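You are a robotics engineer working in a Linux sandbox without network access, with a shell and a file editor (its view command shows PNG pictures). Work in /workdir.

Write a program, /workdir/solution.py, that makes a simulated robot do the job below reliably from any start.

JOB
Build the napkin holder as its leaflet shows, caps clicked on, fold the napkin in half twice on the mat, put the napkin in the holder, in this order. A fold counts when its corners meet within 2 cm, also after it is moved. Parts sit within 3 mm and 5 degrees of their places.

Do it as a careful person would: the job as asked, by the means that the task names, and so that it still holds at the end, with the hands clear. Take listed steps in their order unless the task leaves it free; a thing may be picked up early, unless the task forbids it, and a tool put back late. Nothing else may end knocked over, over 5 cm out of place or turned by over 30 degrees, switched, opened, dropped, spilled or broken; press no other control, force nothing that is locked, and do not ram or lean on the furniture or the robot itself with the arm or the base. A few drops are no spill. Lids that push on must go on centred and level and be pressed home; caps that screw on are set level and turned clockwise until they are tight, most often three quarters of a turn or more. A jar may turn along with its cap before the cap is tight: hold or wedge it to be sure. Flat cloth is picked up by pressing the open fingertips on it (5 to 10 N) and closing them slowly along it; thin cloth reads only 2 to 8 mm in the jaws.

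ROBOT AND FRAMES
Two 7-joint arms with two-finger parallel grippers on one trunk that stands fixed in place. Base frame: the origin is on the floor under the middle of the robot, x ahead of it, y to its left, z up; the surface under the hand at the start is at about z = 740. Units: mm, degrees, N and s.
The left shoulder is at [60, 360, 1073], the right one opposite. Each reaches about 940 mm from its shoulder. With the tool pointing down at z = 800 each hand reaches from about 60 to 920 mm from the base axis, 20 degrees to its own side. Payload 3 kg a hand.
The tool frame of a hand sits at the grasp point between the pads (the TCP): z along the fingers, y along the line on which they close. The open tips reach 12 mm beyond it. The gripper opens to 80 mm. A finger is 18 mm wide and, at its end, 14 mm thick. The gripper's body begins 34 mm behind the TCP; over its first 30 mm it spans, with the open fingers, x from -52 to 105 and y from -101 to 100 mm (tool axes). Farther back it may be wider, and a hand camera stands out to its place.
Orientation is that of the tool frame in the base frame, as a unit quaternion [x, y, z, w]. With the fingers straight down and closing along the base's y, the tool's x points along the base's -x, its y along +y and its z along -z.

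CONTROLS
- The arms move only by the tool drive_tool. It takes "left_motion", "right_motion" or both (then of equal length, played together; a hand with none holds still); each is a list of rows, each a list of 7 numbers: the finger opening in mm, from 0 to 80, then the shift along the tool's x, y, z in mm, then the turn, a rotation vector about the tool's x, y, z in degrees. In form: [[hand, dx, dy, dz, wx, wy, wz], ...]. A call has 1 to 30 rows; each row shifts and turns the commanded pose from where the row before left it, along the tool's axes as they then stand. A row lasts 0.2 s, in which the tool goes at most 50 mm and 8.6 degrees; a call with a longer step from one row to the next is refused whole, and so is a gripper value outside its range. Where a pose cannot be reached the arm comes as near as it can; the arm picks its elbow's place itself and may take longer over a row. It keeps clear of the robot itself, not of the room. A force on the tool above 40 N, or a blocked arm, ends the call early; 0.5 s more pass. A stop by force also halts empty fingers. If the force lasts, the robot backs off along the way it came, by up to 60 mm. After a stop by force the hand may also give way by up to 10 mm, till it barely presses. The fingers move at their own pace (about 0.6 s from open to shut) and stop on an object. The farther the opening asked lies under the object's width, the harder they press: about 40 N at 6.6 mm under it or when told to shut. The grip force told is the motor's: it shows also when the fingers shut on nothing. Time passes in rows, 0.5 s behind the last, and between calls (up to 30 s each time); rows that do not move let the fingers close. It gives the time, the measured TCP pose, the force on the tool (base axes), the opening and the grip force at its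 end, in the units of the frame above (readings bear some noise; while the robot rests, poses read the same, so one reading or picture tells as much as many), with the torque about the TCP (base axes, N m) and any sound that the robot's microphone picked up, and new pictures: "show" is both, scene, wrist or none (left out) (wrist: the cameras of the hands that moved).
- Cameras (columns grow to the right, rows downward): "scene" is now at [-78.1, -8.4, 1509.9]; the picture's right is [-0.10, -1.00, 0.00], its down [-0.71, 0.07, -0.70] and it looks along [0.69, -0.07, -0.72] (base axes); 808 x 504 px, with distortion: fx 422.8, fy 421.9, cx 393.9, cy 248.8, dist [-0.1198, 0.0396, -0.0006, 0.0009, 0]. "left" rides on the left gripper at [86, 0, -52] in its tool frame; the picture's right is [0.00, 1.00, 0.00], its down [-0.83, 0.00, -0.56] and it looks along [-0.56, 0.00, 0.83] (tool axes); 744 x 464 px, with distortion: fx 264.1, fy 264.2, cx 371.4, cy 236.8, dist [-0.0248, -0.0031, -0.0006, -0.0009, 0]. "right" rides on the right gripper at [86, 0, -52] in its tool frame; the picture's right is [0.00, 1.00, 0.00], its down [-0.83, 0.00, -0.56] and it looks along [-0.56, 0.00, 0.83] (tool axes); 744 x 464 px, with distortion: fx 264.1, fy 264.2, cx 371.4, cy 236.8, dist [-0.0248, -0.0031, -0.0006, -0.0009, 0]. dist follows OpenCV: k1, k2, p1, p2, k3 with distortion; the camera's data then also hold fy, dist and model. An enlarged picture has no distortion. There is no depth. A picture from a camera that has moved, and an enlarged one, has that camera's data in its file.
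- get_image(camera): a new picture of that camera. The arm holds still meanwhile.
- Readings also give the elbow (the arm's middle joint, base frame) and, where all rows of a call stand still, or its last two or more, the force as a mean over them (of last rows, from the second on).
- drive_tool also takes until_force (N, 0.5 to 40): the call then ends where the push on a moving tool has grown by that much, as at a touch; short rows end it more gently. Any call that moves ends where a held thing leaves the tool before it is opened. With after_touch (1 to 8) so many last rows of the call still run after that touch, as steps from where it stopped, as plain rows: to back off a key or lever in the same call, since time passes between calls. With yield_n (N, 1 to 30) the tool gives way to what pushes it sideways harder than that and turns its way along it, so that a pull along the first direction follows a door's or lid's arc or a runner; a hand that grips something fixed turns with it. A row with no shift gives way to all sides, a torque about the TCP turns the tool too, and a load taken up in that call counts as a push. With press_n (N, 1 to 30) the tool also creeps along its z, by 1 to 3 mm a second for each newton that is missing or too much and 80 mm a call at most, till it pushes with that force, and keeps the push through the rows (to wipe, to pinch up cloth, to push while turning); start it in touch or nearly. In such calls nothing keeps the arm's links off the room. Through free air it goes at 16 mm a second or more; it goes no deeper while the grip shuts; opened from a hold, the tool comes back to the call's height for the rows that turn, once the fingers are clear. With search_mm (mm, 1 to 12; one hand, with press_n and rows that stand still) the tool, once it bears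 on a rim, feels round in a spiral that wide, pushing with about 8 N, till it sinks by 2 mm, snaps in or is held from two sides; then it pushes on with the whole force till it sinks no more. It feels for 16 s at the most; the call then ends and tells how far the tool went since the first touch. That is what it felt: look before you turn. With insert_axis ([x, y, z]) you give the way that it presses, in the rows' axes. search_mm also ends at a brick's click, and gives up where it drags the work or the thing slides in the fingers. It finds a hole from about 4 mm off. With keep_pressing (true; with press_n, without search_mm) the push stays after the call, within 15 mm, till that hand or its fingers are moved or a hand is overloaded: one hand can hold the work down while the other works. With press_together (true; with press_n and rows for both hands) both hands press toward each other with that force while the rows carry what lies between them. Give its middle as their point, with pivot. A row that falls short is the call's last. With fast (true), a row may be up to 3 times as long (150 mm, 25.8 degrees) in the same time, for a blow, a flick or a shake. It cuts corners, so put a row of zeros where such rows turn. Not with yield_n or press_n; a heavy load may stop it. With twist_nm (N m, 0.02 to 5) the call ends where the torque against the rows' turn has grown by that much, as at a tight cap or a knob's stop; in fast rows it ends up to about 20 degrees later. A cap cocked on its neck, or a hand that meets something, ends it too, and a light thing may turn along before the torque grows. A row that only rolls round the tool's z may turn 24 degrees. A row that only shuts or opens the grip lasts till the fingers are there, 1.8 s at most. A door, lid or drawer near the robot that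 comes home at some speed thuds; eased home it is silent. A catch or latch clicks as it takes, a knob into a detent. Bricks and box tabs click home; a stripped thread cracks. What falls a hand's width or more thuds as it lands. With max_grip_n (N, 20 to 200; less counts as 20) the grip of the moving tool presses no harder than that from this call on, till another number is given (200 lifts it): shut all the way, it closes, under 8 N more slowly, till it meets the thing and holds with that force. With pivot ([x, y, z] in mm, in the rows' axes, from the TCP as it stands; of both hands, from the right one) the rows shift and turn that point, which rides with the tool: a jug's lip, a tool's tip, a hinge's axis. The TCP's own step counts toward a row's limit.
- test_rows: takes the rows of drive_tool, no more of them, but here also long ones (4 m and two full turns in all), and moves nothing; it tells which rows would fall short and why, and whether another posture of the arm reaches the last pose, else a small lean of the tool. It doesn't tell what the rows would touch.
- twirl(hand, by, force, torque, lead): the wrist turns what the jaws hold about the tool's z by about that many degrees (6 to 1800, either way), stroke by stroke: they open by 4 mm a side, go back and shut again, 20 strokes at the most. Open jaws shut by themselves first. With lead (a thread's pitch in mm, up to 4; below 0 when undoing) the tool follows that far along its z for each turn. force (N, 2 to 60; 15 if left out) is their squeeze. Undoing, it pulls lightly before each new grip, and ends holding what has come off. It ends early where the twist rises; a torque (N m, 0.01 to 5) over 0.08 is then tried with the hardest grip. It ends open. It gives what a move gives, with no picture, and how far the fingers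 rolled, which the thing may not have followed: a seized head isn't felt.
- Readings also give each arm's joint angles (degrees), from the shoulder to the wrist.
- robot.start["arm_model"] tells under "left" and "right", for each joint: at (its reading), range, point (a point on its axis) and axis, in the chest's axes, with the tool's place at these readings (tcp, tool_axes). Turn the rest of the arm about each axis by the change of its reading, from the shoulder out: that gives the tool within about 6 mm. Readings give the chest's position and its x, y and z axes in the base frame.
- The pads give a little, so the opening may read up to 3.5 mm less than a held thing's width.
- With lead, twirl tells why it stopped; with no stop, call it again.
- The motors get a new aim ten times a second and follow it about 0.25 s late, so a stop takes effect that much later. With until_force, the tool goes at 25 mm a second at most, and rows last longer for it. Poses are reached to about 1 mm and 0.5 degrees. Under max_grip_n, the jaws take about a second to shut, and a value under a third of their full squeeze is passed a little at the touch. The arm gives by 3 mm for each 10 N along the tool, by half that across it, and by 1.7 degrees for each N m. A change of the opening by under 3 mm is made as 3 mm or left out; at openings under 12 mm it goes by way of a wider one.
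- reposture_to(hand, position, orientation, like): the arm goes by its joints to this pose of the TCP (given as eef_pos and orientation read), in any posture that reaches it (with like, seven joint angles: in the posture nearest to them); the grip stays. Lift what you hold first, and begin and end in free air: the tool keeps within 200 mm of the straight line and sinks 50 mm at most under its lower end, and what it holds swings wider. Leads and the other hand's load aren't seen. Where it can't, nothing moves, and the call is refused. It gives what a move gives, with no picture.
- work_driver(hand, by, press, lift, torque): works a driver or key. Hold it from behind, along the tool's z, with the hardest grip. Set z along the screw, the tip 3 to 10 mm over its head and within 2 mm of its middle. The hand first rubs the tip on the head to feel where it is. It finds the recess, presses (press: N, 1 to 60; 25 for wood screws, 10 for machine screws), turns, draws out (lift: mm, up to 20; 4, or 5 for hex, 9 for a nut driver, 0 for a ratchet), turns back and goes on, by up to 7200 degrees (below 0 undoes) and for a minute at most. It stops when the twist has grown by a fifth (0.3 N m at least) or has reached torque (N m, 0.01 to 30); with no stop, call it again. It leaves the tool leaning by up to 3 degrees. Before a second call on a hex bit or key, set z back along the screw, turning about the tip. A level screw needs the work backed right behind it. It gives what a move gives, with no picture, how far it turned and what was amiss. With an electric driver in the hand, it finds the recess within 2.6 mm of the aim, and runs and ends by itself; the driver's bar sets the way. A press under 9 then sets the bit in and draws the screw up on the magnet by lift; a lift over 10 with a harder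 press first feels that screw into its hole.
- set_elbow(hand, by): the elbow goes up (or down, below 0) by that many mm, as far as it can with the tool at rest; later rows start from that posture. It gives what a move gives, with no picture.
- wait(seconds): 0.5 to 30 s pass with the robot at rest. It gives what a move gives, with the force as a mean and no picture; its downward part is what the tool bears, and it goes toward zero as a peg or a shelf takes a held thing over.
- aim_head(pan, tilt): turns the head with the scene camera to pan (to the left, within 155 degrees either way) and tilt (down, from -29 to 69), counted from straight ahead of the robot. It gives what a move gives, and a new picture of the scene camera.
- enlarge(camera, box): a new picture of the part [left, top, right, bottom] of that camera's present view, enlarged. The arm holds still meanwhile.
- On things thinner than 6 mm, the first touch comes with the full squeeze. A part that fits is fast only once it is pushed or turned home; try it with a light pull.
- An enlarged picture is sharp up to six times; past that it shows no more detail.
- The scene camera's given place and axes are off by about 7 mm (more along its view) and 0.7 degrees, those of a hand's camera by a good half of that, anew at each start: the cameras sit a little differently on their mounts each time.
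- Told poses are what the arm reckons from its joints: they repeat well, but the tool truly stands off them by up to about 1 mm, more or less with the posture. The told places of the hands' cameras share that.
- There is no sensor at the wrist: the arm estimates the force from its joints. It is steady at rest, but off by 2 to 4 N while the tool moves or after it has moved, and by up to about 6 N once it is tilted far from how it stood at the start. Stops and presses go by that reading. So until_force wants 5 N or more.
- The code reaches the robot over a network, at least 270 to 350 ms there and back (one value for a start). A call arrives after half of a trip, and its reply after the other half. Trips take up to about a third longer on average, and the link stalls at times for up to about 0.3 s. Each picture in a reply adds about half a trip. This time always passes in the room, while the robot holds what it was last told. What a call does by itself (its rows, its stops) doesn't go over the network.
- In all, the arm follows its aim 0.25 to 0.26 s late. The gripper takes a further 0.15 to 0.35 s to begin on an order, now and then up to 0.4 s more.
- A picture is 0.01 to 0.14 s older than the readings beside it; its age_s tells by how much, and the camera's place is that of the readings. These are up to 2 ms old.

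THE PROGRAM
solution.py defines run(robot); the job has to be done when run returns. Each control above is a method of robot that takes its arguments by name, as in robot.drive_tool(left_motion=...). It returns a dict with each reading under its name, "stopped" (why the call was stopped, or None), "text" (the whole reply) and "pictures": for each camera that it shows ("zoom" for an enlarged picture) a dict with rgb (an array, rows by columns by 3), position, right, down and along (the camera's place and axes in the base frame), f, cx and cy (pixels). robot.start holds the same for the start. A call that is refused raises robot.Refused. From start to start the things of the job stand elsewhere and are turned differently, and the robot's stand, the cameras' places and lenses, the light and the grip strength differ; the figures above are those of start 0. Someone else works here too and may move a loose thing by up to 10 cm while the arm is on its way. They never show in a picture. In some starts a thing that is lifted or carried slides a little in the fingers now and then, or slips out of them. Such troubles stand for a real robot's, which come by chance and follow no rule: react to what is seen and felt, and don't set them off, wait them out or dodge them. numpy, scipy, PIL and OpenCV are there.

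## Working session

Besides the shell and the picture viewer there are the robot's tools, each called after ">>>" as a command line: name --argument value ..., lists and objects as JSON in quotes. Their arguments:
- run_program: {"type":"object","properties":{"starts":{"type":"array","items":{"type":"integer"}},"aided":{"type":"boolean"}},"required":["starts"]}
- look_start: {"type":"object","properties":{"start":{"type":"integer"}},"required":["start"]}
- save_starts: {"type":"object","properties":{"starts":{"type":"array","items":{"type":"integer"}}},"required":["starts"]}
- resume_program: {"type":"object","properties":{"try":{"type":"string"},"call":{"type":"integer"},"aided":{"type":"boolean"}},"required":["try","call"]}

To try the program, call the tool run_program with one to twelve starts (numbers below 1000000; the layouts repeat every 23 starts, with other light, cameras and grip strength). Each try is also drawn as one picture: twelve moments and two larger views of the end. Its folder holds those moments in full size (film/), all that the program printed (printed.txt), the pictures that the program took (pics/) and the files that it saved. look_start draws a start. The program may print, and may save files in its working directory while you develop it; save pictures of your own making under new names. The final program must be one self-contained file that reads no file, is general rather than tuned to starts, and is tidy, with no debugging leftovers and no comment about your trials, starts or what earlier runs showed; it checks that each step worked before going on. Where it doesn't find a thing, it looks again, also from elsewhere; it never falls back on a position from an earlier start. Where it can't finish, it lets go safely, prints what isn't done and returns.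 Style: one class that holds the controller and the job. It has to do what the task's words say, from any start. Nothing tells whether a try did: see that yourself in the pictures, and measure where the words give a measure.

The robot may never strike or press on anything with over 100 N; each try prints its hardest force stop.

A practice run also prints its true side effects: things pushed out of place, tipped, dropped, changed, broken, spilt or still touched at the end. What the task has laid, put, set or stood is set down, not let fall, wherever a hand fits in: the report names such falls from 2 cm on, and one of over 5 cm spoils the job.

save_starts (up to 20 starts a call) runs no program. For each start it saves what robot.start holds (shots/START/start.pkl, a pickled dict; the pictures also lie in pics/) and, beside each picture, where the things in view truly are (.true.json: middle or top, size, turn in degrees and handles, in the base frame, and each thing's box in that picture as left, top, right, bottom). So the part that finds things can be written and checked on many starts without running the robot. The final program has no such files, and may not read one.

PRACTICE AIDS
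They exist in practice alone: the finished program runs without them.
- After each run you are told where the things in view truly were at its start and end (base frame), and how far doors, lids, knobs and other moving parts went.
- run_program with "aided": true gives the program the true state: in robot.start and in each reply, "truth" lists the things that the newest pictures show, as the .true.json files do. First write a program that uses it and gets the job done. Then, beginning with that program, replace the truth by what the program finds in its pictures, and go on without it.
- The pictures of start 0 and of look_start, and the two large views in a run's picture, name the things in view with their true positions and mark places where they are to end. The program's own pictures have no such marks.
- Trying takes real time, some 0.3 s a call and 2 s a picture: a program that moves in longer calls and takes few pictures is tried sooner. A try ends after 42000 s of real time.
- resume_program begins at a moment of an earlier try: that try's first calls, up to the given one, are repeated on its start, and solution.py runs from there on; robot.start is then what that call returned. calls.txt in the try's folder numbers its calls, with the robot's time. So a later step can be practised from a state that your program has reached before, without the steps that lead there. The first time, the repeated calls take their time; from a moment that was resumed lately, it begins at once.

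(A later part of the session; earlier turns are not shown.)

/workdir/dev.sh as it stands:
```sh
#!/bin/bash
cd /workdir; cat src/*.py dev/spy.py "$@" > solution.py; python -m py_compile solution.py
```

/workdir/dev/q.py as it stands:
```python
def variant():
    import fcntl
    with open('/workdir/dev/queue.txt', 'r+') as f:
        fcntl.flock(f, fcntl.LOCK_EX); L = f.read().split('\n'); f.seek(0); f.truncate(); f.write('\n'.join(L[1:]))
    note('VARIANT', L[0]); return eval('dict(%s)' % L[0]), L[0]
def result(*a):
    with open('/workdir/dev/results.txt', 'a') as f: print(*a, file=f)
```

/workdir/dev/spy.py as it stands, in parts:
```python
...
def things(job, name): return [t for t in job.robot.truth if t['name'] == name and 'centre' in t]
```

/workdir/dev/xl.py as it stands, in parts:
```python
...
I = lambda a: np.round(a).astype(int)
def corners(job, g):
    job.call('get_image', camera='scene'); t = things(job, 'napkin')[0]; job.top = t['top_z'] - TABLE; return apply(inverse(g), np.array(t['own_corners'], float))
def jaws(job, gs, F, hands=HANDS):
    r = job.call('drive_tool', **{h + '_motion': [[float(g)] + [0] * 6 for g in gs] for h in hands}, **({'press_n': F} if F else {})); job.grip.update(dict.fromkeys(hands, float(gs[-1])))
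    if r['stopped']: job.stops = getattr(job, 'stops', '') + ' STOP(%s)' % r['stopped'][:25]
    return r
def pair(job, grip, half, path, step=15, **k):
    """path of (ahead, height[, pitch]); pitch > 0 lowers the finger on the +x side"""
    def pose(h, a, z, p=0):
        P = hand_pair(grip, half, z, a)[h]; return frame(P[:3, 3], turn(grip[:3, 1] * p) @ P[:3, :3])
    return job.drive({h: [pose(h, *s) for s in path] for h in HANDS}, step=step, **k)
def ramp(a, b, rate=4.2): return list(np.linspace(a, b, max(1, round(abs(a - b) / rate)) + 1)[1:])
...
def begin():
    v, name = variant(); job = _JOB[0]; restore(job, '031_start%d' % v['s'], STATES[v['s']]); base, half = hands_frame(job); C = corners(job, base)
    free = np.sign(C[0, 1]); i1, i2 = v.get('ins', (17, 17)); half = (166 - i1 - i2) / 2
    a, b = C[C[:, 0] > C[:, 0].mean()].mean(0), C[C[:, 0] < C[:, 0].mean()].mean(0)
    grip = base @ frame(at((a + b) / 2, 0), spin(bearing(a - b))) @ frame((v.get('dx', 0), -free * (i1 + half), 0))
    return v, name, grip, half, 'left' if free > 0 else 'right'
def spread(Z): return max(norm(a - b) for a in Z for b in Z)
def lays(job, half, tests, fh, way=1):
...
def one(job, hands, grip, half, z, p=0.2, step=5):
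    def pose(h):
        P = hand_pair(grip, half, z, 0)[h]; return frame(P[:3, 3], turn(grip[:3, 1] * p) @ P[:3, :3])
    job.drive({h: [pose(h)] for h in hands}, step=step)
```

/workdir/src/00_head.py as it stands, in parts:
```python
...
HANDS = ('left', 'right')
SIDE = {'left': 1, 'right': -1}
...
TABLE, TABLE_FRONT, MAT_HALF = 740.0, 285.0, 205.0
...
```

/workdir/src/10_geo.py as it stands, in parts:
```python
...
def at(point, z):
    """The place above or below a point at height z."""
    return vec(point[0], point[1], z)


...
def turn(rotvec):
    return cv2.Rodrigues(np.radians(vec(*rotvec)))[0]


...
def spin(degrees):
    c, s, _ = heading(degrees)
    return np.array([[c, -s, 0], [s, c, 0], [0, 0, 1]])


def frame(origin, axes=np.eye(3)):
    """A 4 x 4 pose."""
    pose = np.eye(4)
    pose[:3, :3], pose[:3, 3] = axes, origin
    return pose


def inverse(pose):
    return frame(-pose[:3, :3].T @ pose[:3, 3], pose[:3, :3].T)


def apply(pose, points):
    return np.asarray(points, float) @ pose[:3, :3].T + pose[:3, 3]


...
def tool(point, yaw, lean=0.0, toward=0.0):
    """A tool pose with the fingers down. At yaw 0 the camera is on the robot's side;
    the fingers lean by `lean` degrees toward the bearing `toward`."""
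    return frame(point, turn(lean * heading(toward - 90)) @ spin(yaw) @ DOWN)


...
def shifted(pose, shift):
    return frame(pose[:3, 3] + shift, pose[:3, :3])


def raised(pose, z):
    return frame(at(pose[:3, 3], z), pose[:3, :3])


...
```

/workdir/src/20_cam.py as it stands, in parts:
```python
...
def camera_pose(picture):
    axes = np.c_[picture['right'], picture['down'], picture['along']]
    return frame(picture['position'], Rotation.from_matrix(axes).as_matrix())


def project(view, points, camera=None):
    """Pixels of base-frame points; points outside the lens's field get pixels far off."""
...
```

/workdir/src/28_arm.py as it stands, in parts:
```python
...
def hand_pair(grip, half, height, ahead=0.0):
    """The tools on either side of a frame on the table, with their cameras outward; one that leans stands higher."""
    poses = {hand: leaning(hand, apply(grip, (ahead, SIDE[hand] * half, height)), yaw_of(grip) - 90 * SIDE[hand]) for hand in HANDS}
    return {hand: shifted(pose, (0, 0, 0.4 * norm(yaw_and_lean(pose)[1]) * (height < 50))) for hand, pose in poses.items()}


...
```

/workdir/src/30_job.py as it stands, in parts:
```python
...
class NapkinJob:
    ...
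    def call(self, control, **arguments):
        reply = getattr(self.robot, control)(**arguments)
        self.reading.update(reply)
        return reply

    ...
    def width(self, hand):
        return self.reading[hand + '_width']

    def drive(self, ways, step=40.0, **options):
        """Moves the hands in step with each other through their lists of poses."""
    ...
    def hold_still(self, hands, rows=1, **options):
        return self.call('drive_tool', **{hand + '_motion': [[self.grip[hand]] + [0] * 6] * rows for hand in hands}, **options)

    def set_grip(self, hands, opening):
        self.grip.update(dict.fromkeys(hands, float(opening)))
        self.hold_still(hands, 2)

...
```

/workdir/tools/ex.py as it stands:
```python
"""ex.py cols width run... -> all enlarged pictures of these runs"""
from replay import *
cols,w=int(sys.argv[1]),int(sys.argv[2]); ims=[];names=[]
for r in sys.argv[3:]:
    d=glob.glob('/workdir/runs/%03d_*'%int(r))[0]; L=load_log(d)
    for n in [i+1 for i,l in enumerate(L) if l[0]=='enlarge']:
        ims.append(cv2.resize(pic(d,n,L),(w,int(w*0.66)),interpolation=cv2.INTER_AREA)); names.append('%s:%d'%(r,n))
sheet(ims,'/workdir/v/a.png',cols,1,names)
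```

View /workdir/v/a.png

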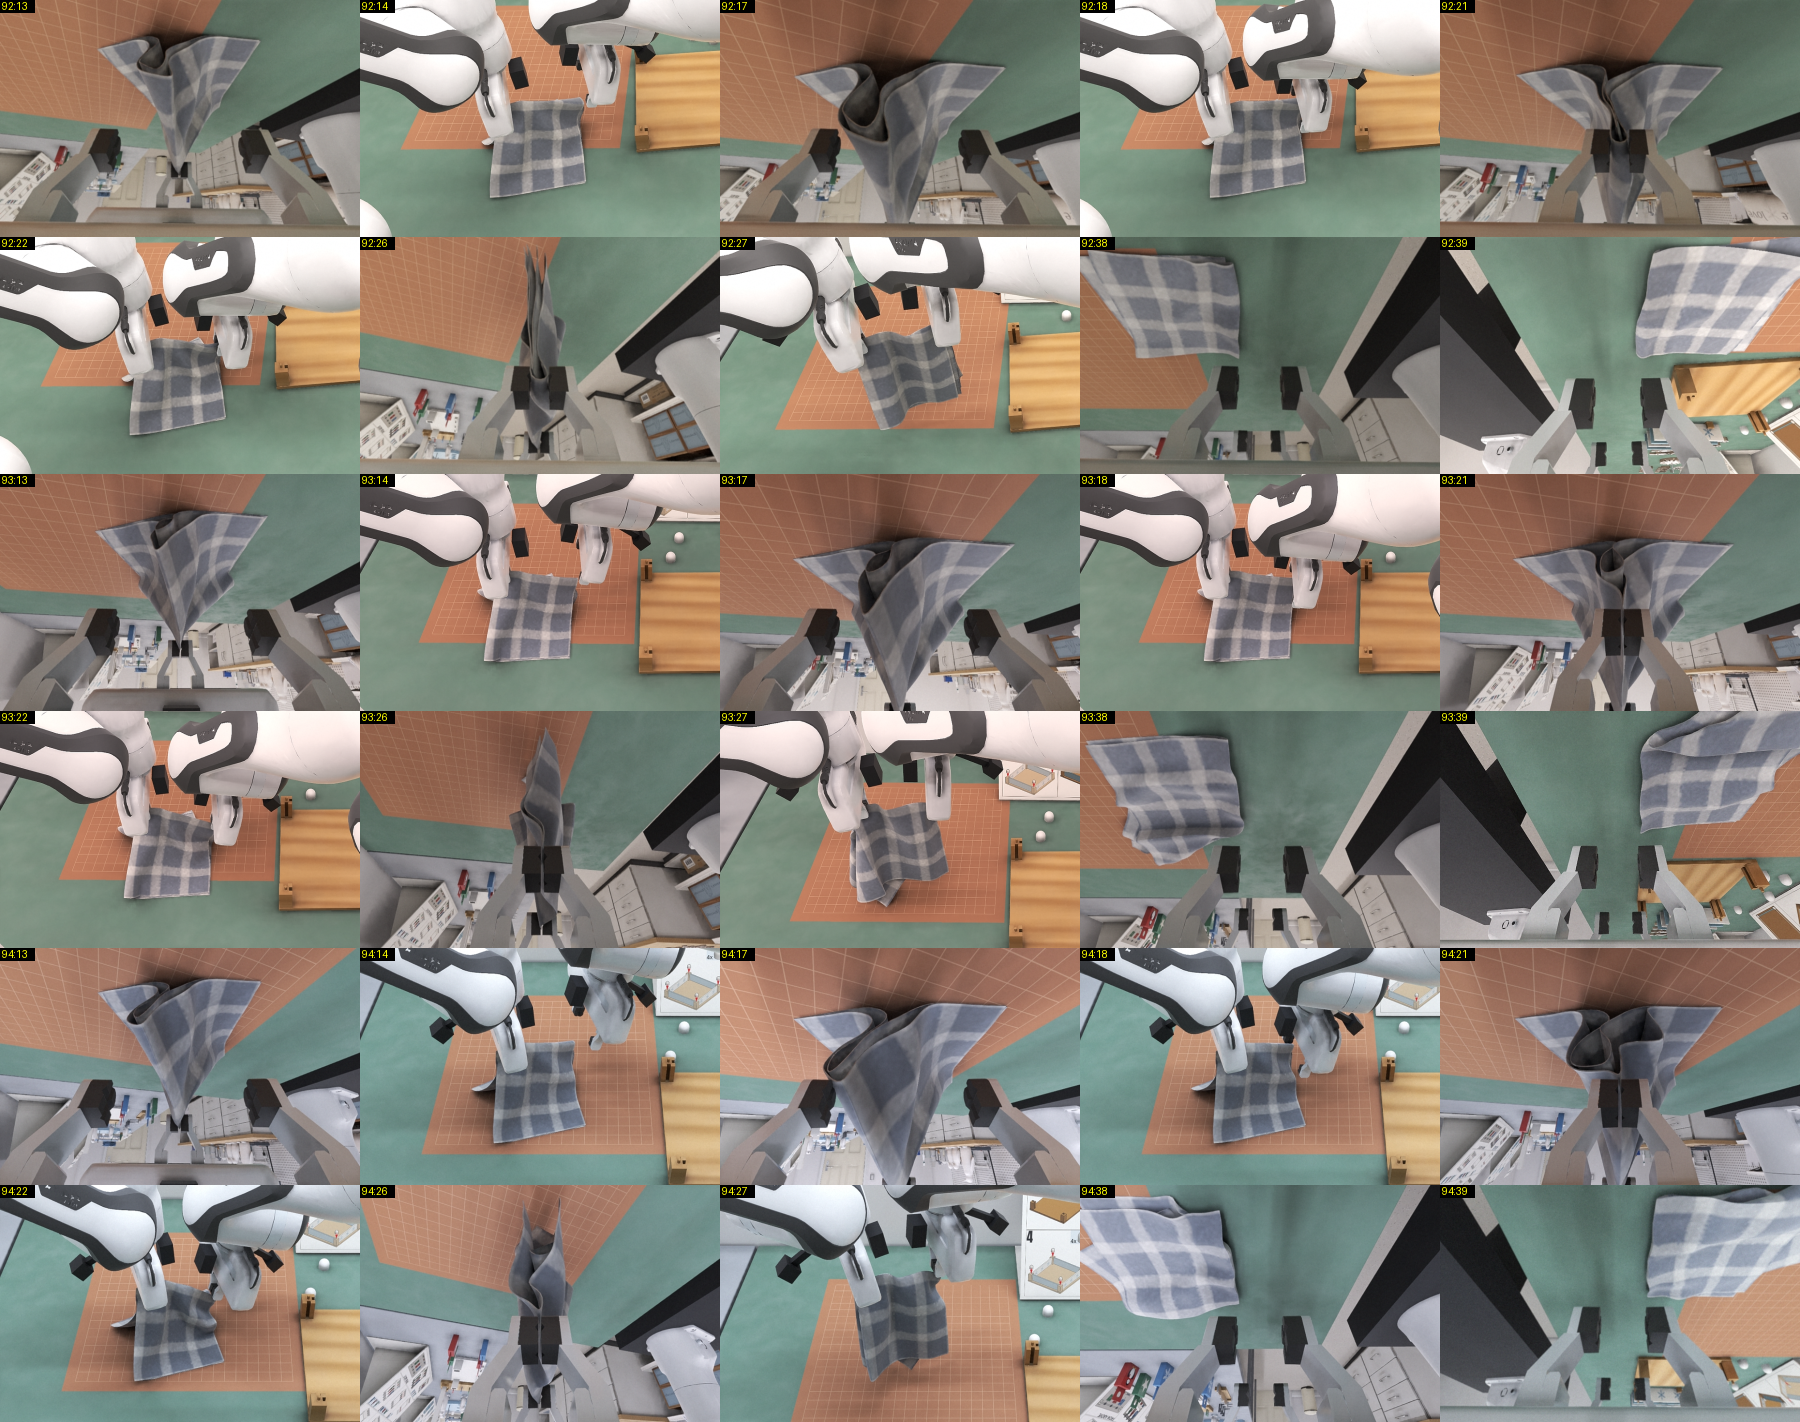

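```bash
cd /workdir && for d in runs/0[3-9]*; do v=$(grep -h VARIANT $d/spy.txt 2>/dev/null | cut -d' ' -f3- | cut -c1-150); [ -n "$v" ] && echo "${d:5:3} $v"; done; cat dev/x8.py dev/x11.py; python -c "import mujoco" 2>&1 | tail -1; nproc; which gcc g++ cc clang; python -c "import numba" 2>&1 | tail -1
```

```text
032 run='031_start83',call=62
033 run='031_start83',call=62,stages=(56,32,12,0),pics=1
034 run='031_start83',call=62,F=13
035 run='031_start83',call=62,F=5
036 run='031_start83',call=62,dy=10,dh=-2
037 run='031_start83',call=62,op=30,inset=19
038 run='031_start83',call=62,op=42,inset=19
039 run='031_start83',call=62,op=54,inset=19
040 run='031_start83',call=62,op=70,inset=19
041 run='031_start83',call=62,op=42,inset=19,pre=(12,5)
042 run='031_start83',call=62,op=42,inset=19
043 run='031_start83',call=62,op=42,inset=19,pre=(12,9)
044 run='031_start83',call=62,op=42,inset=19,pre=(18,5)
045 run='031_start83',call=62,op=42,inset=19,pre=(12,5),pull=3
046 run='031_start83',call=62,op=42,inset=13,pre=(12,5)
047 run='031_start83',call=62,op=80,inset=19,pre=(20,12)
048 run='031_start83',call=62,ins=(84,)
049 run='031_start83',call=62,ins=(20,124),lean=15
050 run='031_start83',call=62,ins=(40,145),lean=15
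051 run='031_start83',call=62
052 run='031_start69',call=63,way=1
053 run='031_start83',call=62,tests=[('base',-1),('base',1),('long',-1),('long',1),('back',-1),('back',1),('pitch25',-1),('pitch25',1),('pitch45',-1),('pi
054 run='031_start83',call=62,ins=(19,1)
055 run='031_start83',call=62,ins=(19,8)
056 run='031_start83',call=62,ins=(14,26)
057 s=83,st=[(42,16,6),(80,14,8)]
058 s=83,st=[(42,16,6),(66,14,8)]
059 s=70,st=[(42,16,6),(80,14,8)]
060 s=83,st=[(42,0,0)],rg=(38,26,14)
061 s=83,st=[(42,0,0)],rg=(52,30,14)
062 s=70,st=[(42,0,0)],rg=(38,26,14)
063 s=83,op=40,hem=4
064 s=83,op=56,hem=5
066 s=83,t=[(80,25,4.2),(66,25,4.2),(42,25,4.2),(80,16,4.2),(66,16,4.2),(80,8,4.2),(66,8,4.2),(80,3,4.2),(66,3,4.2),(80,16,12),(66,16,12),(80,25,4.2)]
067 s=83,op=80,gap=14,apex=50
068 s=83,op=48,gap=14,apex=34
069 s=83,op=80,gap=14,apex=50
070 s=83,op=48,gap=14,apex=34
071 s=83,st=[(80,14,6)],F=20,ins=(17,17),tests=[('long',1),('long',-1)]
072 s=70,st=[(80,14,6)],F=20,ins=(17,17),tests=[('long',1),('long',-1)]
073 s=69,st=[(80,14,6)],F=20,ins=(17,17),tests=[('long',1),('long',-1)]
074 s=89,st=[(80,14,6)],F=20,ins=(17,17),tests=[('long',1),('long',-1)]
075 s=83,op=80,p=0.7
076 s=83,op=80,p=0
077 s=83,op=80,p=-0.7
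078 s=83,st=[(42,16),(48,12)]
079 s=70,st=[(42,16),(48,12)]
080 s=69,st=[(42,16),(48,12)]
081 run='078_start83',call=18,t=[(30,'long'),(60,'long'),(60,'short'),(0,'long')]
082 s=83,st=[(42,16),(48,12)],t=[(30,'long'),(60,'long'),(60,'short'),(0,'long')]
083 s=70,dx=2,st=[('B',42,6),('B',44,0)]
084 s=70,dx=2,st=[('B',42,8),('F',46,0),('C',46,0)]
085 s=70,dx=2,st=[('C',42,0),('F',68,0),('C',46,0)]
086 s=70,dx=2,ins=(8,17),st=[('B',40,0)]
087 s=70,dx=2,ins=(25,8),st=[('B',40,0)]
088 s=83,dx=2,ins=(8,17),st=[('B',40,0)]
089 s=83,dx=2,ins=(8,28),st=[('B',40,3)],c=3
090 s=70,dx=2,op=48,ins=(17,25),path=[(70,0,0),(140,0,20),(280,0,40)]
091 s=70,dx=2,op=48,ins=(17,25),zc=130,B=(115,55,25)
092 s=70,dx=2,op=48,ins=(17,25),zc=130,B=(124,82,20)
093 s=83,dx=2,op=48,ins=(17,25),zc=130,B=(124,82,20)
094 s=69,dx=2,op=48,ins=(17,25),zc=130,B=(124,82,20)
STATES = {83: 62, 69: 63, 70: 65, 68: 65, 89: 72, 71: 52, 81: 61, 74: 51}
def main(job):
    v, name = variant(); restore(job, '031_start%d' % v['s'], STATES[v['s']]); op = v['op']; job.grip = dict.fromkeys(HANDS, float(op))
    grip, half = hands_frame(job); C = peek(job, 'before'); free = np.sign(C[0, 1]); fh = 'left' if free > 0 else 'right'
    i1, i2 = v.get('ins', (17, 17)); half = (166 - i1 - i2) / 2
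    near, far = C[C[:, 0] < 0], C[C[:, 0] > 0]
    grip = grip @ frame((near[:, 0].max() + v['hem'] + op / 2, near[:, 1].mean() - free * (i1 + half), 0))
    L = far[:, 0].mean() - (near[:, 0].max() + v['hem'] + op / 2)
    note('grip', grip[:3, 3], yaw_of(grip), 'L', L)
    both(job, grip, half, [(0, 80), (0, 35), (0, 16)], step=25); both(job, grip, half, [(0, 16)])
    I = lambda a: np.round(a).astype(int); shot = lambda: job.call('enlarge', camera=fh, box=[222, 190, 522, 388])
    def look():
        job.call('get_image', camera='scene'); t = things(job, 'napkin')[0]; g, _ = hands_frame(job)
        return apply(inverse(g), np.array(t['own_corners'], float)) - (0, 0, job.pose('left')[2, 3] - TABLE)
    idx = np.where(C[:, 0] < 0)[0]
    n = round(op / 4.2); gs = [op] * 6 + list(np.linspace(op, 0, n + 1)[1:]) + [0, 0]
    shot(); job.call('drive_tool', **{h + '_motion': [[float(g)] + [0] * 6 for g in gs] for h in HANDS}, press_n=v.get('F', 8))
    job.grip = dict.fromkeys(HANDS, 0.0); job.hold_still(HANDS, 2); shot(); out = [name, '| w', job.width('left'), job.width('right'), 'P', I(look()[idx]).tolist()]
    both(job, grip, half, [(15, 40), (60, 80)], step=10); shot(); out += ['U', I(look()[idx]).tolist()]
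    end = L - v.get('short', 30)
    both(job, grip, half, [(L / 2 - 20, 130), (L / 2 + 20, 125), (end - 25, 50), (end, 24)], step=12); shot(); out += ['D', I(look()).tolist()]
    job.set_grip(HANDS, v.get('ro', 30)); shot()
    both(job, grip, half, [(end + v.get('sw', 40), 26), (end + v.get('sw', 40) + 10, 60)], step=6); shot()
    Z = look(); out += ['\n    end', I(Z - Z[C[:, 0] > 0].mean(0)).tolist(), 'e%d' % max(norm(a - b) for a in Z for b in Z)]
    result(*out)
STATES = {83: 62, 69: 63, 70: 65, 68: 65, 89: 72, 71: 52, 81: 61, 74: 51}
I = lambda a: np.round(a).astype(int)
def corners(job, g):
    job.call('get_image', camera='scene'); t = things(job, 'napkin')[0]; job.top = t['top_z'] - TABLE; return apply(inverse(g), np.array(t['own_corners'], float))
def jaws(job, gs, F):
    r = job.call('drive_tool', **{h + '_motion': [[float(g)] + [0] * 6 for g in gs] for h in HANDS}, press_n=F); job.grip = dict.fromkeys(HANDS, float(gs[-1])); return r
def main(job):
    v, name = variant(); restore(job, '031_start%d' % v['s'], STATES[v['s']]); op, gap, apex, F = v['op'], v['gap'], v['apex'], v.get('F', 20); job.grip = dict.fromkeys(HANDS, float(op))
    grip, half = hands_frame(job); C = corners(job, grip); free = np.sign(C[0, 1]); fh = 'left' if free > 0 else 'right'
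    i1, i2 = v.get('ins', (17, 17)); half = (166 - i1 - i2) / 2; ni, fi = np.where(C[:, 0] < 0)[0], np.where(C[:, 0] > 0)[0]
    grip = grip @ frame((C[ni, 0].mean() + apex, C[ni, 1].mean() - free * (i1 + half), 0))
    both(job, grip, half, [(0, 80), (0, 35), (0, 16)], step=25); both(job, grip, half, [(0, 16)])
    shot = lambda: job.call('enlarge', camera=fh, box=[222, 190, 522, 388])
    n = round((op - gap) / 4.2); jaws(job, [op] * 5, 6); jaws(job, [op] * 4 + list(np.linspace(op, gap, n + 1)[1:]) + [gap] * 2, F); shot()
    if gap: both(job, grip, half, [(0, 14 + v.get('lift', 6))], step=3)
    job.grip = dict.fromkeys(HANDS, 0.0); job.hold_still(HANDS, 3); out = [name, '| w', job.width('left'), job.width('right')]
    both(job, grip, half, [(10, 70), (60, 230), (60, 335 - apex + 40)], step=18); job.hold_still(HANDS, 3); shot()
    g, _ = hands_frame(job); Z = corners(job, g) - (0, 0, job.pose('left')[2, 3] - TABLE); out += ['hem', I(Z[ni]).tolist(), 'low', I(Z[fi]).tolist()]
    H = -Z[fi, 2].mean(); g = frame((520, 225, TABLE), spin(0))
    both(job, g, half, [(-60, H + 15)], step=18); job.hold_still(HANDS, 4)
    both(job, g, half, [(-40, H - 2), (30, H - 25), (110, H - 70), (190, 170)], step=14)
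    Z = corners(job, g); out += ['laid', I(Z[fi]).tolist()]; shot()
    g = g @ frame((Z[fi, 0].mean(), Z[fi, 1].mean() - free * (i1 + half), 0)); end = v.get('end', apex)
    both(job, g, half, [(165, 150), (end + 45, 75), (end, 30)], step=12); shot(); Z = corners(job, g); out += ['\n   down', I(Z).tolist()]
    job.set_grip(HANDS, v.get('ro', 50)); shot(); both(job, g, half, [(end, 70)], step=8); shot()
    Z = corners(job, g); out += ['end', I(Z).tolist(), 'top %d' % job.top, 'e%d' % max(norm(a - b) for a in Z for b in Z)]
    result(*out)
2
ModuleNotFoundError: No module named 'numba'which: no gcc in (/usr/local/sbin:/usr/local/bin:/usr/sbin:/usr/bin:/sbin:/bin)
which: no g++ in (/usr/local/sbin:/usr/local/bin:/usr/sbin:/usr/bin:/sbin:/bin)
which: no cc in (/usr/local/sbin:/usr/local/bin:/usr/sbin:/usr/bin:/sbin:/bin)
which: no clang in (/usr/local/sbin:/usr/local/bin:/usr/sbin:/usr/bin:/sbin:/bin)
```

```bash
cd /workdir && cat > dev/x18.py <<'EOF'
def scene_shot(job, p, w=120):
    job.call('get_image', camera='scene'); pic = job.reading['pictures']['scene']
    px = project(dict(pic, camera=camera_pose(pic)), np.array(p, float)[None])[0]
    job.call('enlarge', camera='scene', box=[int(px[0] - w), int(px[1] - w * .66), int(px[0] + w), int(px[1] + w * .66)])
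def top_shot(job, h, p):
    job.drive({h: [raised(job.pose(h), 900), tool(at(p, 950) + (-25, 0, 0), 0)]}); job.call('enlarge', camera=h, box=[222, 30, 522, 228])
def main(job):
    v, name, grip, half, fh = begin(); F = 7; op = v['op']; job.grip = dict.fromkeys(HANDS, float(op)); out = [name, '|']
    ch = 'left' if fh == 'right' else 'right'; s = SIDE[ch]
    def H(h, y, z, roll, a=0, g=grip, yaw=0):
        return frame(apply(g, (a, s * y, z)), spin(yaw) @ turn(g[:3, 0] * -roll * SIDE[h]) @ hand_pair(g, half, 100)[h][:3, :3])
    pair(job, grip, half, [(0, 35), (0, 19)], 25); one(job, HANDS, grip, half, 16)
    jaws(job, [op] * 5 + ramp(op, 12) + [12], F); one(job, HANDS, grip, half, 19); jaws(job, [0] * 3, 0, [ch]); jaws(job, [40] * 3, 0, [fh])
    job.drive({fh: [H(fh, -half, 70, 0), H(fh, -half - 260, 200, 0, -100)]}, step=30); r = v['r']
    job.drive({ch: [H(ch, half, 100, r / 3), H(ch, half - 30, 260, r)]}, step=14)
    g = frame((420, 235, TABLE)); job.drive({ch: [H(ch, 0, 260, r, 200, g)]}, step=20); job.hold_still([ch], 5)
    Z = corners(job, g) - apply(inverse(g), job.pose(ch)[:3, 3]); out += [job.width(ch), I(Z).tolist()]; Hh = -np.median(Z[:, 2]); scene_shot(job, job.pose(ch)[:3, 3] - (0, 0, 110))
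    path = [(Hh + 73, Hh + 4, 1), (Hh + 23, Hh - 16, 1), (Hh - 27, Hh - 40, .9), (75, 78, .5), (30, 36, .2), (0, 22, 0)]
    Q = lambda a, z, k: H(ch, 0, z, r * k, a, g, s * 45 * (1 - k) * v.get('yw', 1))
    job.drive({ch: [Q(Hh + 73, 250, 1), Q(*path[0])]}, step=20); job.hold_still([ch], 4); job.drive({ch: [Q(*p) for p in path[1:]]}, step=12)
    Z = corners(job, g); out += ['\n   lay', I(Z[:, 0]), I(Z[:, 1]), 'e%d' % spread(Z)]
    job.set_grip([ch], 26); job.drive({ch: [Q(-25, 25, 0), Q(-50, 45, 0), Q(-50, 130, 0)]}, step=8); top_shot(job, ch, apply(g, (100, 0, 0)))
    Z = corners(job, g); out += ['end', I(Z[:, 0]), I(Z[:, 1]), 'e%d' % spread(Z), 'top', job.top, things(job, 'napkin')[0]['lies_open']]
    result(*out, getattr(job, 'stops', ''))
EOF
cat > dev/queue.txt <<'EOF'
s=70,dx=2,op=48,ins=(12,25),r=-40
s=69,dx=2,op=48,ins=(12,25),r=0
EOF
: > dev/results.txt; ./dev.sh dev/nap.py dev/q.py dev/xl.py dev/x18.py
```

```text
(no output)
```

>>> resume_program --try "031_start70" --call 65 --aided true

```text
start 70: the program ran to its end; ended at 226 s after 24 calls; force stops 0; side effects: none; picture: runs/095_start70/film.png
truly, at the start (base frame, mm): holder middle [623.0, 5.0, 768.0], turned -85.0 degrees; snowflake panel middle [591.0, -191.0, 764.0], turned -7.0 degrees; lettered panel middle [587.0, -227.0, 764.0], turned -7.0 degrees; snowflake panel middle [582.0, -263.0, 764.0], turned -7.0 degrees; lettered panel middle [578.0, -299.0, 764.0], turned -7.0 degrees; snow cap middle [791.0, -140.0, 750.0], turned -171.0 degrees; snow cap middle [801.0, 12.0, 750.0], turned -178.0 degrees; snow cap middle [788.0, -36.0, 750.0], turned -100.0 degrees; snow cap middle [792.0, -245.0, 750.0], turned 100.0 degrees; napkin middle [692.0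, 365.0, 741.0], its own corners [[490.0, 489.0, 741.0], [567.0, 164.0, 741.0], [893.0, 248.0, 741.0], [818.0, 558.0, 741.0]], 98% lying open; mat top [710.0, 360.0, 740.0], turned 90.0 degrees; holder top [623.0, 5.0, 748.0], turned 95.0 degrees; panel rest middle [584.0, -245.0, 748.0], turned -97.0 degrees; long snowflake arm middle [585.0, -372.0, 746.0], turned -3.0 degrees; long snowflake arm middle [585.0, -438.0, 746.0], turned 1.0 degrees; long snowflake arm middle [735.0, -372.0, 746.0], turned 3.0 degrees
truly, at the end (base frame, mm): holder middle [623.0, 5.0, 768.0], turned -85.0 degrees; snowflake panel middle [591.0, -191.0, 764.0], turned -7.0 degrees; lettered panel middle [587.0, -227.0, 764.0], turned -7.0 degrees; snowflake panel middle [582.0, -263.0, 764.0], turned -7.0 degrees; lettered panel middle [578.0, -299.0, 764.0], turned -7.0 degrees; snow cap middle [801.0, 12.0, 750.0], turned -178.0 degrees; snow cap middle [788.0, -36.0, 750.0], turned -100.0 degrees; snow cap middle [792.0, -245.0, 750.0], turned 100.0 degrees; napkin middle [516.0, 233.0, 743.0], its own corners [[632.0, 236.0, 742.0], [608.0, 233.0, 741.0], [622.0, 213.0, 741.0], [627.0, 228.0, 743.0]], 27% lying open; mat top [710.0, 360.0, 740.0], turned 90.0 degrees; holder top [623.0, 5.0, 748.0], turned 95.0 degrees; panel rest middle [584.0, -245.0, 748.0], turned -97.0 degrees; long snowflake arm middle [585.0, -372.0, 746.0], turned -3.0 degrees; long snowflake arm middle [735.0, -372.0, 746.0], turned 3.0 degrees; long snowflake arm middle [585.0, -438.0, 746.0], turned 1.0 degrees; napkin holder leaflet middle [948.0, -42.0, 873.0], turned -90.0 degrees
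calls 24 time 225
```

>>> resume_program --try "031_start69" --call 63 --aided true

```text
start 69: the program ran to its end; ended at 204 s after 24 calls; force stops 0; side effects: none; picture: runs/096_start69/film.png
truly, at the start (base frame, mm): holder middle [559.0, -224.0, 768.0], turned -90.0 degrees; snowflake panel middle [542.0, -397.0, 764.0], turned -5.0 degrees; lettered panel middle [539.0, -433.0, 764.0], turned -5.0 degrees; snowflake panel middle [536.0, -469.0, 764.0], turned -5.0 degrees; lettered panel middle [533.0, -505.0, 764.0], turned -5.0 degrees; snow cap middle [799.0, -343.0, 750.0], turned -120.0 degrees; snow cap middle [808.0, -161.0, 750.0], turned -72.0 degrees; snow cap middle [744.0, -294.0, 750.0], turned -70.0 degrees; snow cap middle [723.0, -126.0, 750.0], turned 54.0 degrees; napkin middle [725.0, 180.0, 741.0], its own corners [[540.0, 328.0, 741.0], [576.0, -4.0, 741.0], [910.0, 40.0, 741.0], [874.0, 356.0, 741.0]], 98% lying open; mat top [710.0, 110.0, 740.0], turned 90.0 degrees; holder top [559.0, -224.0, 748.0], turned 90.0 degrees; panel rest middle [537.0, -451.0, 748.0], turned -95.0 degrees; long snowflake arm middle [585.0, -622.0, 746.0], turned -3.0 degrees
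truly, at the end (base frame, mm): holder middle [559.0, -224.0, 768.0], turned -90.0 degrees; snowflake panel middle [542.0, -397.0, 764.0], turned -5.0 degrees; lettered panel middle [539.0, -433.0, 764.0], turned -5.0 degrees; snowflake panel middle [536.0, -469.0, 764.0], turned -5.0 degrees; lettered panel middle [533.0, -505.0, 764.0], turned -5.0 degrees; snow cap middle [799.0, -343.0, 750.0], turned -120.0 degrees; snow cap middle [808.0, -161.0, 750.0], turned -72.0 degrees; snow cap middle [744.0, -294.0, 750.0], turned -70.0 degrees; snow cap middle [723.0, -126.0, 750.0], turned 54.0 degrees; napkin middle [510.0, 215.0, 746.0], its own corners [[627.0, 203.0, 742.0], [591.0, 205.0, 741.0], [605.0, 182.0, 741.0], [621.0, 196.0, 743.0]], 27% lying open; mat top [710.0, 110.0, 740.0], turned 90.0 degrees; holder top [559.0, -224.0, 748.0], turned 90.0 degrees; napkin holder leaflet middle [944.0, -315.0, 873.0], turned -90.0 degrees; panel rest middle [537.0, -451.0, 748.0], turned -95.0 degrees; star ornament pack middle [550.0, 610.0, 778.0], turned -90.0 degrees; long snowflake arm middle [585.0, -622.0, 746.0], turned -3.0 degrees
calls 24 time 203
```

```bash
cd /workdir && cat dev/results.txt; cd tools && python ex.py 4 400 95 96
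```

```text
s=70,dx=2,op=48,ins=(12,25),r=-40 | 4.0 [[-8, 8, -222], [-14, 4, -223], [-20, -14, -218], [4, -2, -215]] 
   lay [212 188 202 207] [  1  -2 -22  -7] e25 end [212 188 202 207] [  1  -2 -22  -7] e25 top 18.0 0.27 
s=69,dx=2,op=48,ins=(12,25),r=0 | 3.9 [[-31, -46, -214], [-38, -41, -210], [-28, -53, -204], [-13, -46, -202]] 
   lay [207 171 185 200] [-31 -30 -52 -38] e36 end [207 171 185 201] [-32 -30 -53 -39] e36 top 25.0 0.27 
```

View /workdir/v/a.png

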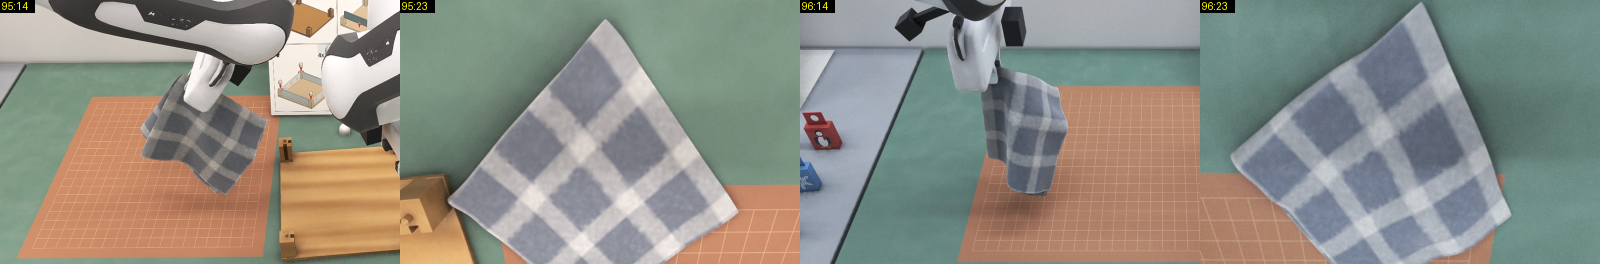

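```bash
cd /workdir && python - <<'EOF'
s=open('dev/x18.py').read()
head=s[:s.index("    g = frame((420, 235")]
open('dev/x19.py','w').write(head+'''    result(*out, job.width(ch)); g0 = frame((430, 235, TABLE))
    for t in v['t']:
        t = dict(t) if isinstance(t, dict) else t; r = t.get('r', -40); way = t.get('way', 1); p = t.get('p', 0); kind = t.get('k', 'base'); g = g0 @ frame((0 if way > 0 else 230, 0, 0))
        def Q(a, z, k):
            P = H(ch, 0, z, r * k, way * a, g, way * s * t.get('yaw', 45) * (1 - k)); return frame(P[:3, 3], turn((0, -way * p * min(1, max(0, z - 10) / 60), 0)) @ P[:3, :3])
        job.drive({ch: [Q(280, 255, 1)]}, step=20); job.hold_still([ch], 5); Z = corners(job, g) - apply(inverse(g), job.pose(ch)[:3, 3]); Hh = -np.median(Z[:, 2])
        o = [t, 'H', I(-Z[:, 2]), 'x', I(Z[:, 0] * way), 'y', I(Z[:, 1])]
        path = {'base': [(Hh + 73, Hh + 4, 1), (Hh + 23, Hh - 16, 1), (Hh - 27, Hh - 40, .9), (75, 78, .5), (30, 36, .2), (0, 22, 0)],
                'long': [(Hh + 130, Hh + 4, 1), (Hh + 80, Hh - 10, 1), (Hh + 20, Hh - 35, .9), (130, 110, .6), (50, 45, .2), (0, 22, 0)],
                'steep': [(Hh - 10, Hh + 4, 1), (Hh - 40, Hh - 16, 1), (Hh - 70, Hh - 45, .9), (60, 85, .5), (20, 40, .2), (0, 22, 0)]}[kind]
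        job.drive({ch: [Q(*path[0])]}, step=20); job.hold_still([ch], 3); job.drive({ch: [Q(*q) for q in path[1:3]]}, step=t.get('v', 12)) if t.get('mid') else 0
        if t.get('mid'): Z = corners(job, g); o += ['mid', I(Z[:, 0] * way), I(Z[:, 1]), I(Z[:, 2])]; scene_shot(job, apply(g, (way * 220, 0, 60)), 90)
        job.drive({ch: [Q(*q) for q in path[3 if t.get('mid') else 1:]]}, step=t.get('v', 12))
        Z = corners(job, g); result('  ', *o, 'lay', I(Z[:, 0] * way), I(Z[:, 1]), 'e%d' % spread(Z))
        job.drive({ch: [Q(60, 110, .6), Q(150, 255, 1)]}, step=20)
''')
EOF
cat > dev/queue.txt <<'EOF'
s=70,dx=2,op=48,ins=(12,25),r=-40,t=[dict(mid=1),dict(way=-1),dict(k='long'),dict(k='steep'),dict(v=40),dict(p=30),dict(r=-55,yaw=50),dict(r=-20,yaw=25),dict(yaw=70),dict()]
EOF
: > dev/results.txt; ./dev.sh dev/nap.py dev/q.py dev/xl.py dev/x19.py
```

```text
(no output)
```

>>> resume_program --try "031_start70" --call 65 --aided true

```text
start 70: the program ran to its end; ended at 403 s after 100 calls; force stops 0; side effects: plaid napkin is still touched; picture: runs/097_start70/film.png
truly, at the start (base frame, mm): holder middle [623.0, 5.0, 768.0], turned -85.0 degrees; snowflake panel middle [591.0, -191.0, 764.0], turned -7.0 degrees; lettered panel middle [587.0, -227.0, 764.0], turned -7.0 degrees; snowflake panel middle [582.0, -263.0, 764.0], turned -7.0 degrees; lettered panel middle [578.0, -299.0, 764.0], turned -7.0 degrees; snow cap middle [791.0, -140.0, 750.0], turned -171.0 degrees; snow cap middle [801.0, 12.0, 750.0], turned -178.0 degrees; snow cap middle [788.0, -36.0, 750.0], turned -100.0 degrees; snow cap middle [792.0, -245.0, 750.0], turned 100.0 degrees; napkin middle [692.0, 365.0, 741.0], its own corners [[490.0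, 489.0, 741.0], [567.0, 164.0, 741.0], [893.0, 248.0, 741.0], [818.0, 558.0, 741.0]], 98% lying open; mat top [710.0, 360.0, 740.0], turned 90.0 degrees; holder top [623.0, 5.0, 748.0], turned 95.0 degrees; panel rest middle [584.0, -245.0, 748.0], turned -97.0 degrees; long snowflake arm middle [585.0, -372.0, 746.0], turned -3.0 degrees; long snowflake arm middle [585.0, -438.0, 746.0], turned 1.0 degrees; long snowflake arm middle [735.0, -372.0, 746.0], turned 3.0 degrees
truly, at the end (base frame, mm): holder middle [623.0, 5.0, 768.0], turned -85.0 degrees; snowflake panel middle [591.0, -191.0, 764.0], turned -7.0 degrees; lettered panel middle [587.0, -227.0, 764.0], turned -7.0 degrees; snowflake panel middle [582.0, -263.0, 764.0], turned -7.0 degrees; lettered panel middle [578.0, -299.0, 764.0], turned -7.0 degrees; snow cap middle [801.0, 12.0, 750.0], turned -178.0 degrees; snow cap middle [788.0, -36.0, 750.0], turned -100.0 degrees; snow cap middle [792.0, -245.0, 750.0], turned 100.0 degrees; napkin middle [583.0, 253.0, 882.0], its own corners [[589.0, 282.0, 773.0], [562.0, 280.0, 783.0], [579.0, 234.0, 775.0], [588.0, 257.0, 781.0]], 9% lying open; mat top [710.0, 360.0, 740.0], turned 90.0 degrees; holder top [623.0, 5.0, 748.0], turned 95.0 degrees; panel rest middle [584.0, -245.0, 748.0], turned -97.0 degrees; long snowflake arm middle [585.0, -372.0, 746.0], turned -3.0 degrees; long snowflake arm middle [735.0, -372.0, 746.0], turned 3.0 degrees; long snowflake arm middle [585.0, -438.0, 746.0], turned 1.0 degrees; napkin holder leaflet middle [948.0, -42.0, 873.0], turned -90.0 degrees
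calls 100 time 403
```

```bash
cd /workdir && tail -n +2 dev/results.txt; cd tools && python ex.py 1 600 97
```

```text
   {'mid': 1} H [221 222 215 211] x [ -6 -15 -28   5] y [28 38  8 12] mid [245 219 230 242] [30 32 -5 11] [1 1 1 1] lay [201 175 188 196] [23 26 -9  3] e37
   {'way': -1} H [221 204 217 212] x [14 26 31 10] y [37 48 11 16] lay [170 181 199 178] [30 50 18 26] e40
   {'k': 'long'} H [214 200 216 209] x [ -7 -34 -33 -19] y [38 53 14 20] lay [198 176 190 196] [25 25 -8 -2] e37
   {'k': 'steep'} H [215 203 215 210] x [ -5 -31 -34 -12] y [38 54 14 24] lay [187 156 172 187] [51 50 17 29] e39
   {'v': 40} H [215 203 216 207] x [  0 -24 -30 -14] y [42 58 12 25] lay [197 172 188 192] [36 34 -7  9] e45
   {'p': 30} H [214 206 215 205] x [  9 -21  -2   6] y [42 38 -3 16] lay [210 186 182 201] [28 20 -1 -4] e42
   {'r': -55, 'yaw': 50} H [206 201 209 202] x [16 -4  8 25] y [69 44 29 36] lay [198 173 169 194] [39 31 25  6] e35
   {'r': -20, 'yaw': 25} H [220 214 212 206] x [28  4 16 39] y [ 14  -4 -28 -20] lay [205 181 180 191] [ -6  -7 -54 -41] e55
   {'yaw': 70} H [218 208 216 210] x [  6 -19  15  12] y [52 42  9 24] lay [199 177 198 197] [60 50  7 26] e54
   {} H [219 208 217 210] x [ -1 -28   1   4] y [48 41  1 23] lay [206 182 197 198] [ 34  25 -20   0] e55
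```

View /workdir/v/a.png

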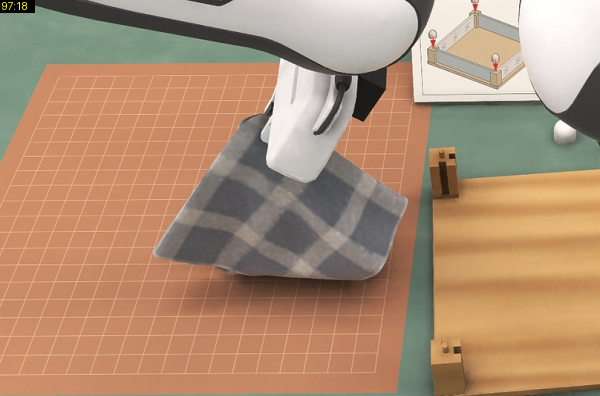

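```bash
cd /workdir && ls runs | tail -3 && ls src && cat dev/queue.txt | wc -l
```

```text
095_start70
096_start69
097_start70
00_head.py
10_geo.py
20_cam.py
25_models.py
27_find.py
28_arm.py
30_job.py
32_build.py
34_napkin.py
39_run.py
0
```

```bash
cd /workdir && cat > dev/x20.py <<'EOF'
def press(job, gs, F, hands=HANDS):
    r = job.call('drive_tool', **{h + '_motion': [[float(g)] + [0] * 6 for g in gs] for h in hands}, press_n=F, keep_pressing=True); job.grip.update(dict.fromkeys(hands, float(gs[-1])))
    if r['stopped']: job.stops = getattr(job, 'stops', '') + ' STOP(%s)' % r['stopped'][:25]
def main(job):
    v, name, grip, half, fh = begin(); F = v.get('F', 7); op, gap = v['seed']; job.grip = dict.fromkeys(HANDS, float(op)); out = [name, '|']
    ch = 'left' if fh == 'right' else 'right'
    def show(tag): out.extend([tag, I(corners(job, grip)[:, 0])]); job.call('enlarge', camera=fh, box=[222, 200, 522, 398])
    pair(job, grip, half, [(0, 35), (0, 19)], 25); one(job, HANDS, grip, half, 16); out += [I(corners(job, grip)[:, 0])]
    press(job, [op] * 5 + ramp(op, gap) + [gap], F); show('seed')
    for h in (ch, fh):
        job.drive({h: [shifted(job.pose(h), (0, 0, 10))]}, step=5); jaws(job, [v['op']] * 3, 0, [h]); one(job, [h], grip, half, 16); press(job, [v['op']] * 5, F, [h])
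    show('wide'); mid = v.get('mid', 14)
    press(job, [v['op']] * 2 + ramp(v['op'], mid) + [mid], F); show('mid')
    if v.get('lift'): one(job, HANDS, grip, half, 14 + v['lift']); jaws(job, [0] * 3, 0)
    else: press(job, ramp(mid, 0) + [0, 0], F)
    show('shut'); out += [job.width(fh), job.width(ch)]; result(*out, getattr(job, 'stops', ''))
    pair(job, grip, half, [(0, 110), (0, 220)], 18); lays(job, half, [(0, 'long')], fh)
    g = frame((450, 235, TABLE)); job.set_grip(HANDS, 26); pair(job, g, half, [(-30, 25), (-60, 45), (-60, 130)], 8); Z = corners(job, g)
    result('    end', I(Z[:, 0]), I(Z[:, 1]), 'e%d' % spread(Z), 'top', job.top); job.call('enlarge', camera=fh, box=[122, 130, 622, 460])
EOF
cat > dev/queue.txt <<'EOF'
s=70,dx=1,seed=(38,14),op=80
s=69,dx=1,seed=(38,14),op=80
s=83,dx=1,seed=(38,14),op=80
EOF
: > dev/results.txt; ./dev.sh dev/nap.py dev/q.py dev/xl.py dev/x20.py
```

```text
(no output)
```

>>> resume_program --try "031_start70" --call 65 --aided true

```text
start 70: the program ran to its end; ended at 240 s after 36 calls; force stops 0; side effects: none; picture: runs/098_start70/film.png
truly, at the start (base frame, mm): holder middle [623.0, 5.0, 768.0], turned -85.0 degrees; snowflake panel middle [591.0, -191.0, 764.0], turned -7.0 degrees; lettered panel middle [587.0, -227.0, 764.0], turned -7.0 degrees; snowflake panel middle [582.0, -263.0, 764.0], turned -7.0 degrees; lettered panel middle [578.0, -299.0, 764.0], turned -7.0 degrees; snow cap middle [791.0, -140.0, 750.0], turned -171.0 degrees; snow cap middle [801.0, 12.0, 750.0], turned -178.0 degrees; snow cap middle [788.0, -36.0, 750.0], turned -100.0 degrees; snow cap middle [792.0, -245.0, 750.0], turned 100.0 degrees; napkin middle [692.0, 365.0, 741.0], its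 own corners [[490.0, 489.0, 741.0], [567.0, 164.0, 741.0], [893.0, 248.0, 741.0], [818.0, 558.0, 741.0]], 98% lying open; mat top [710.0, 360.0, 740.0], turned 90.0 degrees; holder top [623.0, 5.0, 748.0], turned 95.0 degrees; panel rest middle [584.0, -245.0, 748.0], turned -97.0 degrees; long snowflake arm middle [585.0, -372.0, 746.0], turned -3.0 degrees; long snowflake arm middle [585.0, -438.0, 746.0], turned 1.0 degrees; long snowflake arm middle [735.0, -372.0, 746.0], turned 3.0 degrees
truly, at the end (base frame, mm): holder middle [623.0, 5.0, 768.0], turned -85.0 degrees; snowflake panel middle [591.0, -191.0, 764.0], turned -7.0 degrees; lettered panel middle [587.0, -227.0, 764.0], turned -7.0 degrees; snowflake panel middle [582.0, -263.0, 764.0], turned -7.0 degrees; lettered panel middle [578.0, -299.0, 764.0], turned -7.0 degrees; snow cap middle [801.0, 12.0, 750.0], turned -178.0 degrees; snow cap middle [788.0, -36.0, 750.0], turned -100.0 degrees; snow cap middle [792.0, -245.0, 750.0], turned 100.0 degrees; napkin middle [487.0, 233.0, 744.0], its own corners [[583.0, 167.0, 743.0], [571.0, 161.0, 741.0], [555.0, 149.0, 741.0], [564.0, 153.0, 742.0]], 26% lying open; mat top [710.0, 360.0, 740.0], turned 90.0 degrees; holder top [623.0, 5.0, 748.0], turned 95.0 degrees
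calls 36 time 239
```

>>> resume_program --try "031_start69" --call 63 --aided true

```text
start 69: the program ran to its end; ended at 219 s after 36 calls; force stops 0; side effects: none; picture: runs/099_start69/film.png
truly, at the start (base frame, mm): holder middle [559.0, -224.0, 768.0], turned -90.0 degrees; snowflake panel middle [542.0, -397.0, 764.0], turned -5.0 degrees; lettered panel middle [539.0, -433.0, 764.0], turned -5.0 degrees; snowflake panel middle [536.0, -469.0, 764.0], turned -5.0 degrees; lettered panel middle [533.0, -505.0, 764.0], turned -5.0 degrees; snow cap middle [799.0, -343.0, 750.0], turned -120.0 degrees; snow cap middle [808.0, -161.0, 750.0], turned -72.0 degrees; snow cap middle [744.0, -294.0, 750.0], turned -70.0 degrees; snow cap middle [723.0, -126.0, 750.0], turned 54.0 degrees; napkin middle [725.0, 180.0, 741.0], its own corners [[540.0, 328.0, 741.0], [576.0, -4.0, 741.0], [910.0, 40.0, 741.0], [874.0, 356.0, 741.0]], 98% lying open; mat top [710.0, 110.0, 740.0], turned 90.0 degrees; holder top [559.0, -224.0, 748.0], turned 90.0 degrees; panel rest middle [537.0, -451.0, 748.0], turned -95.0 degrees; long snowflake arm middle [585.0, -622.0, 746.0], turned -3.0 degrees
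truly, at the end (base frame, mm): holder middle [559.0, -224.0, 768.0], turned -90.0 degrees; snow cap middle [808.0, -161.0, 750.0], turned -72.0 degrees; snow cap middle [723.0, -126.0, 750.0], turned 54.0 degrees; napkin middle [488.0, 232.0, 744.0], its own corners [[581.0, 163.0, 742.0], [581.0, 166.0, 741.0], [559.0, 148.0, 741.0], [563.0, 150.0, 742.0]], 27% lying open; mat top [710.0, 110.0, 740.0], turned 90.0 degrees; holder top [559.0, -224.0, 748.0], turned 90.0 degrees; star ornament pack middle [550.0, 610.0, 778.0], turned -90.0 degrees; snowflake ornament pack middle [650.0, 610.0, 778.0], turned -84.0 degrees
calls 36 time 218
```

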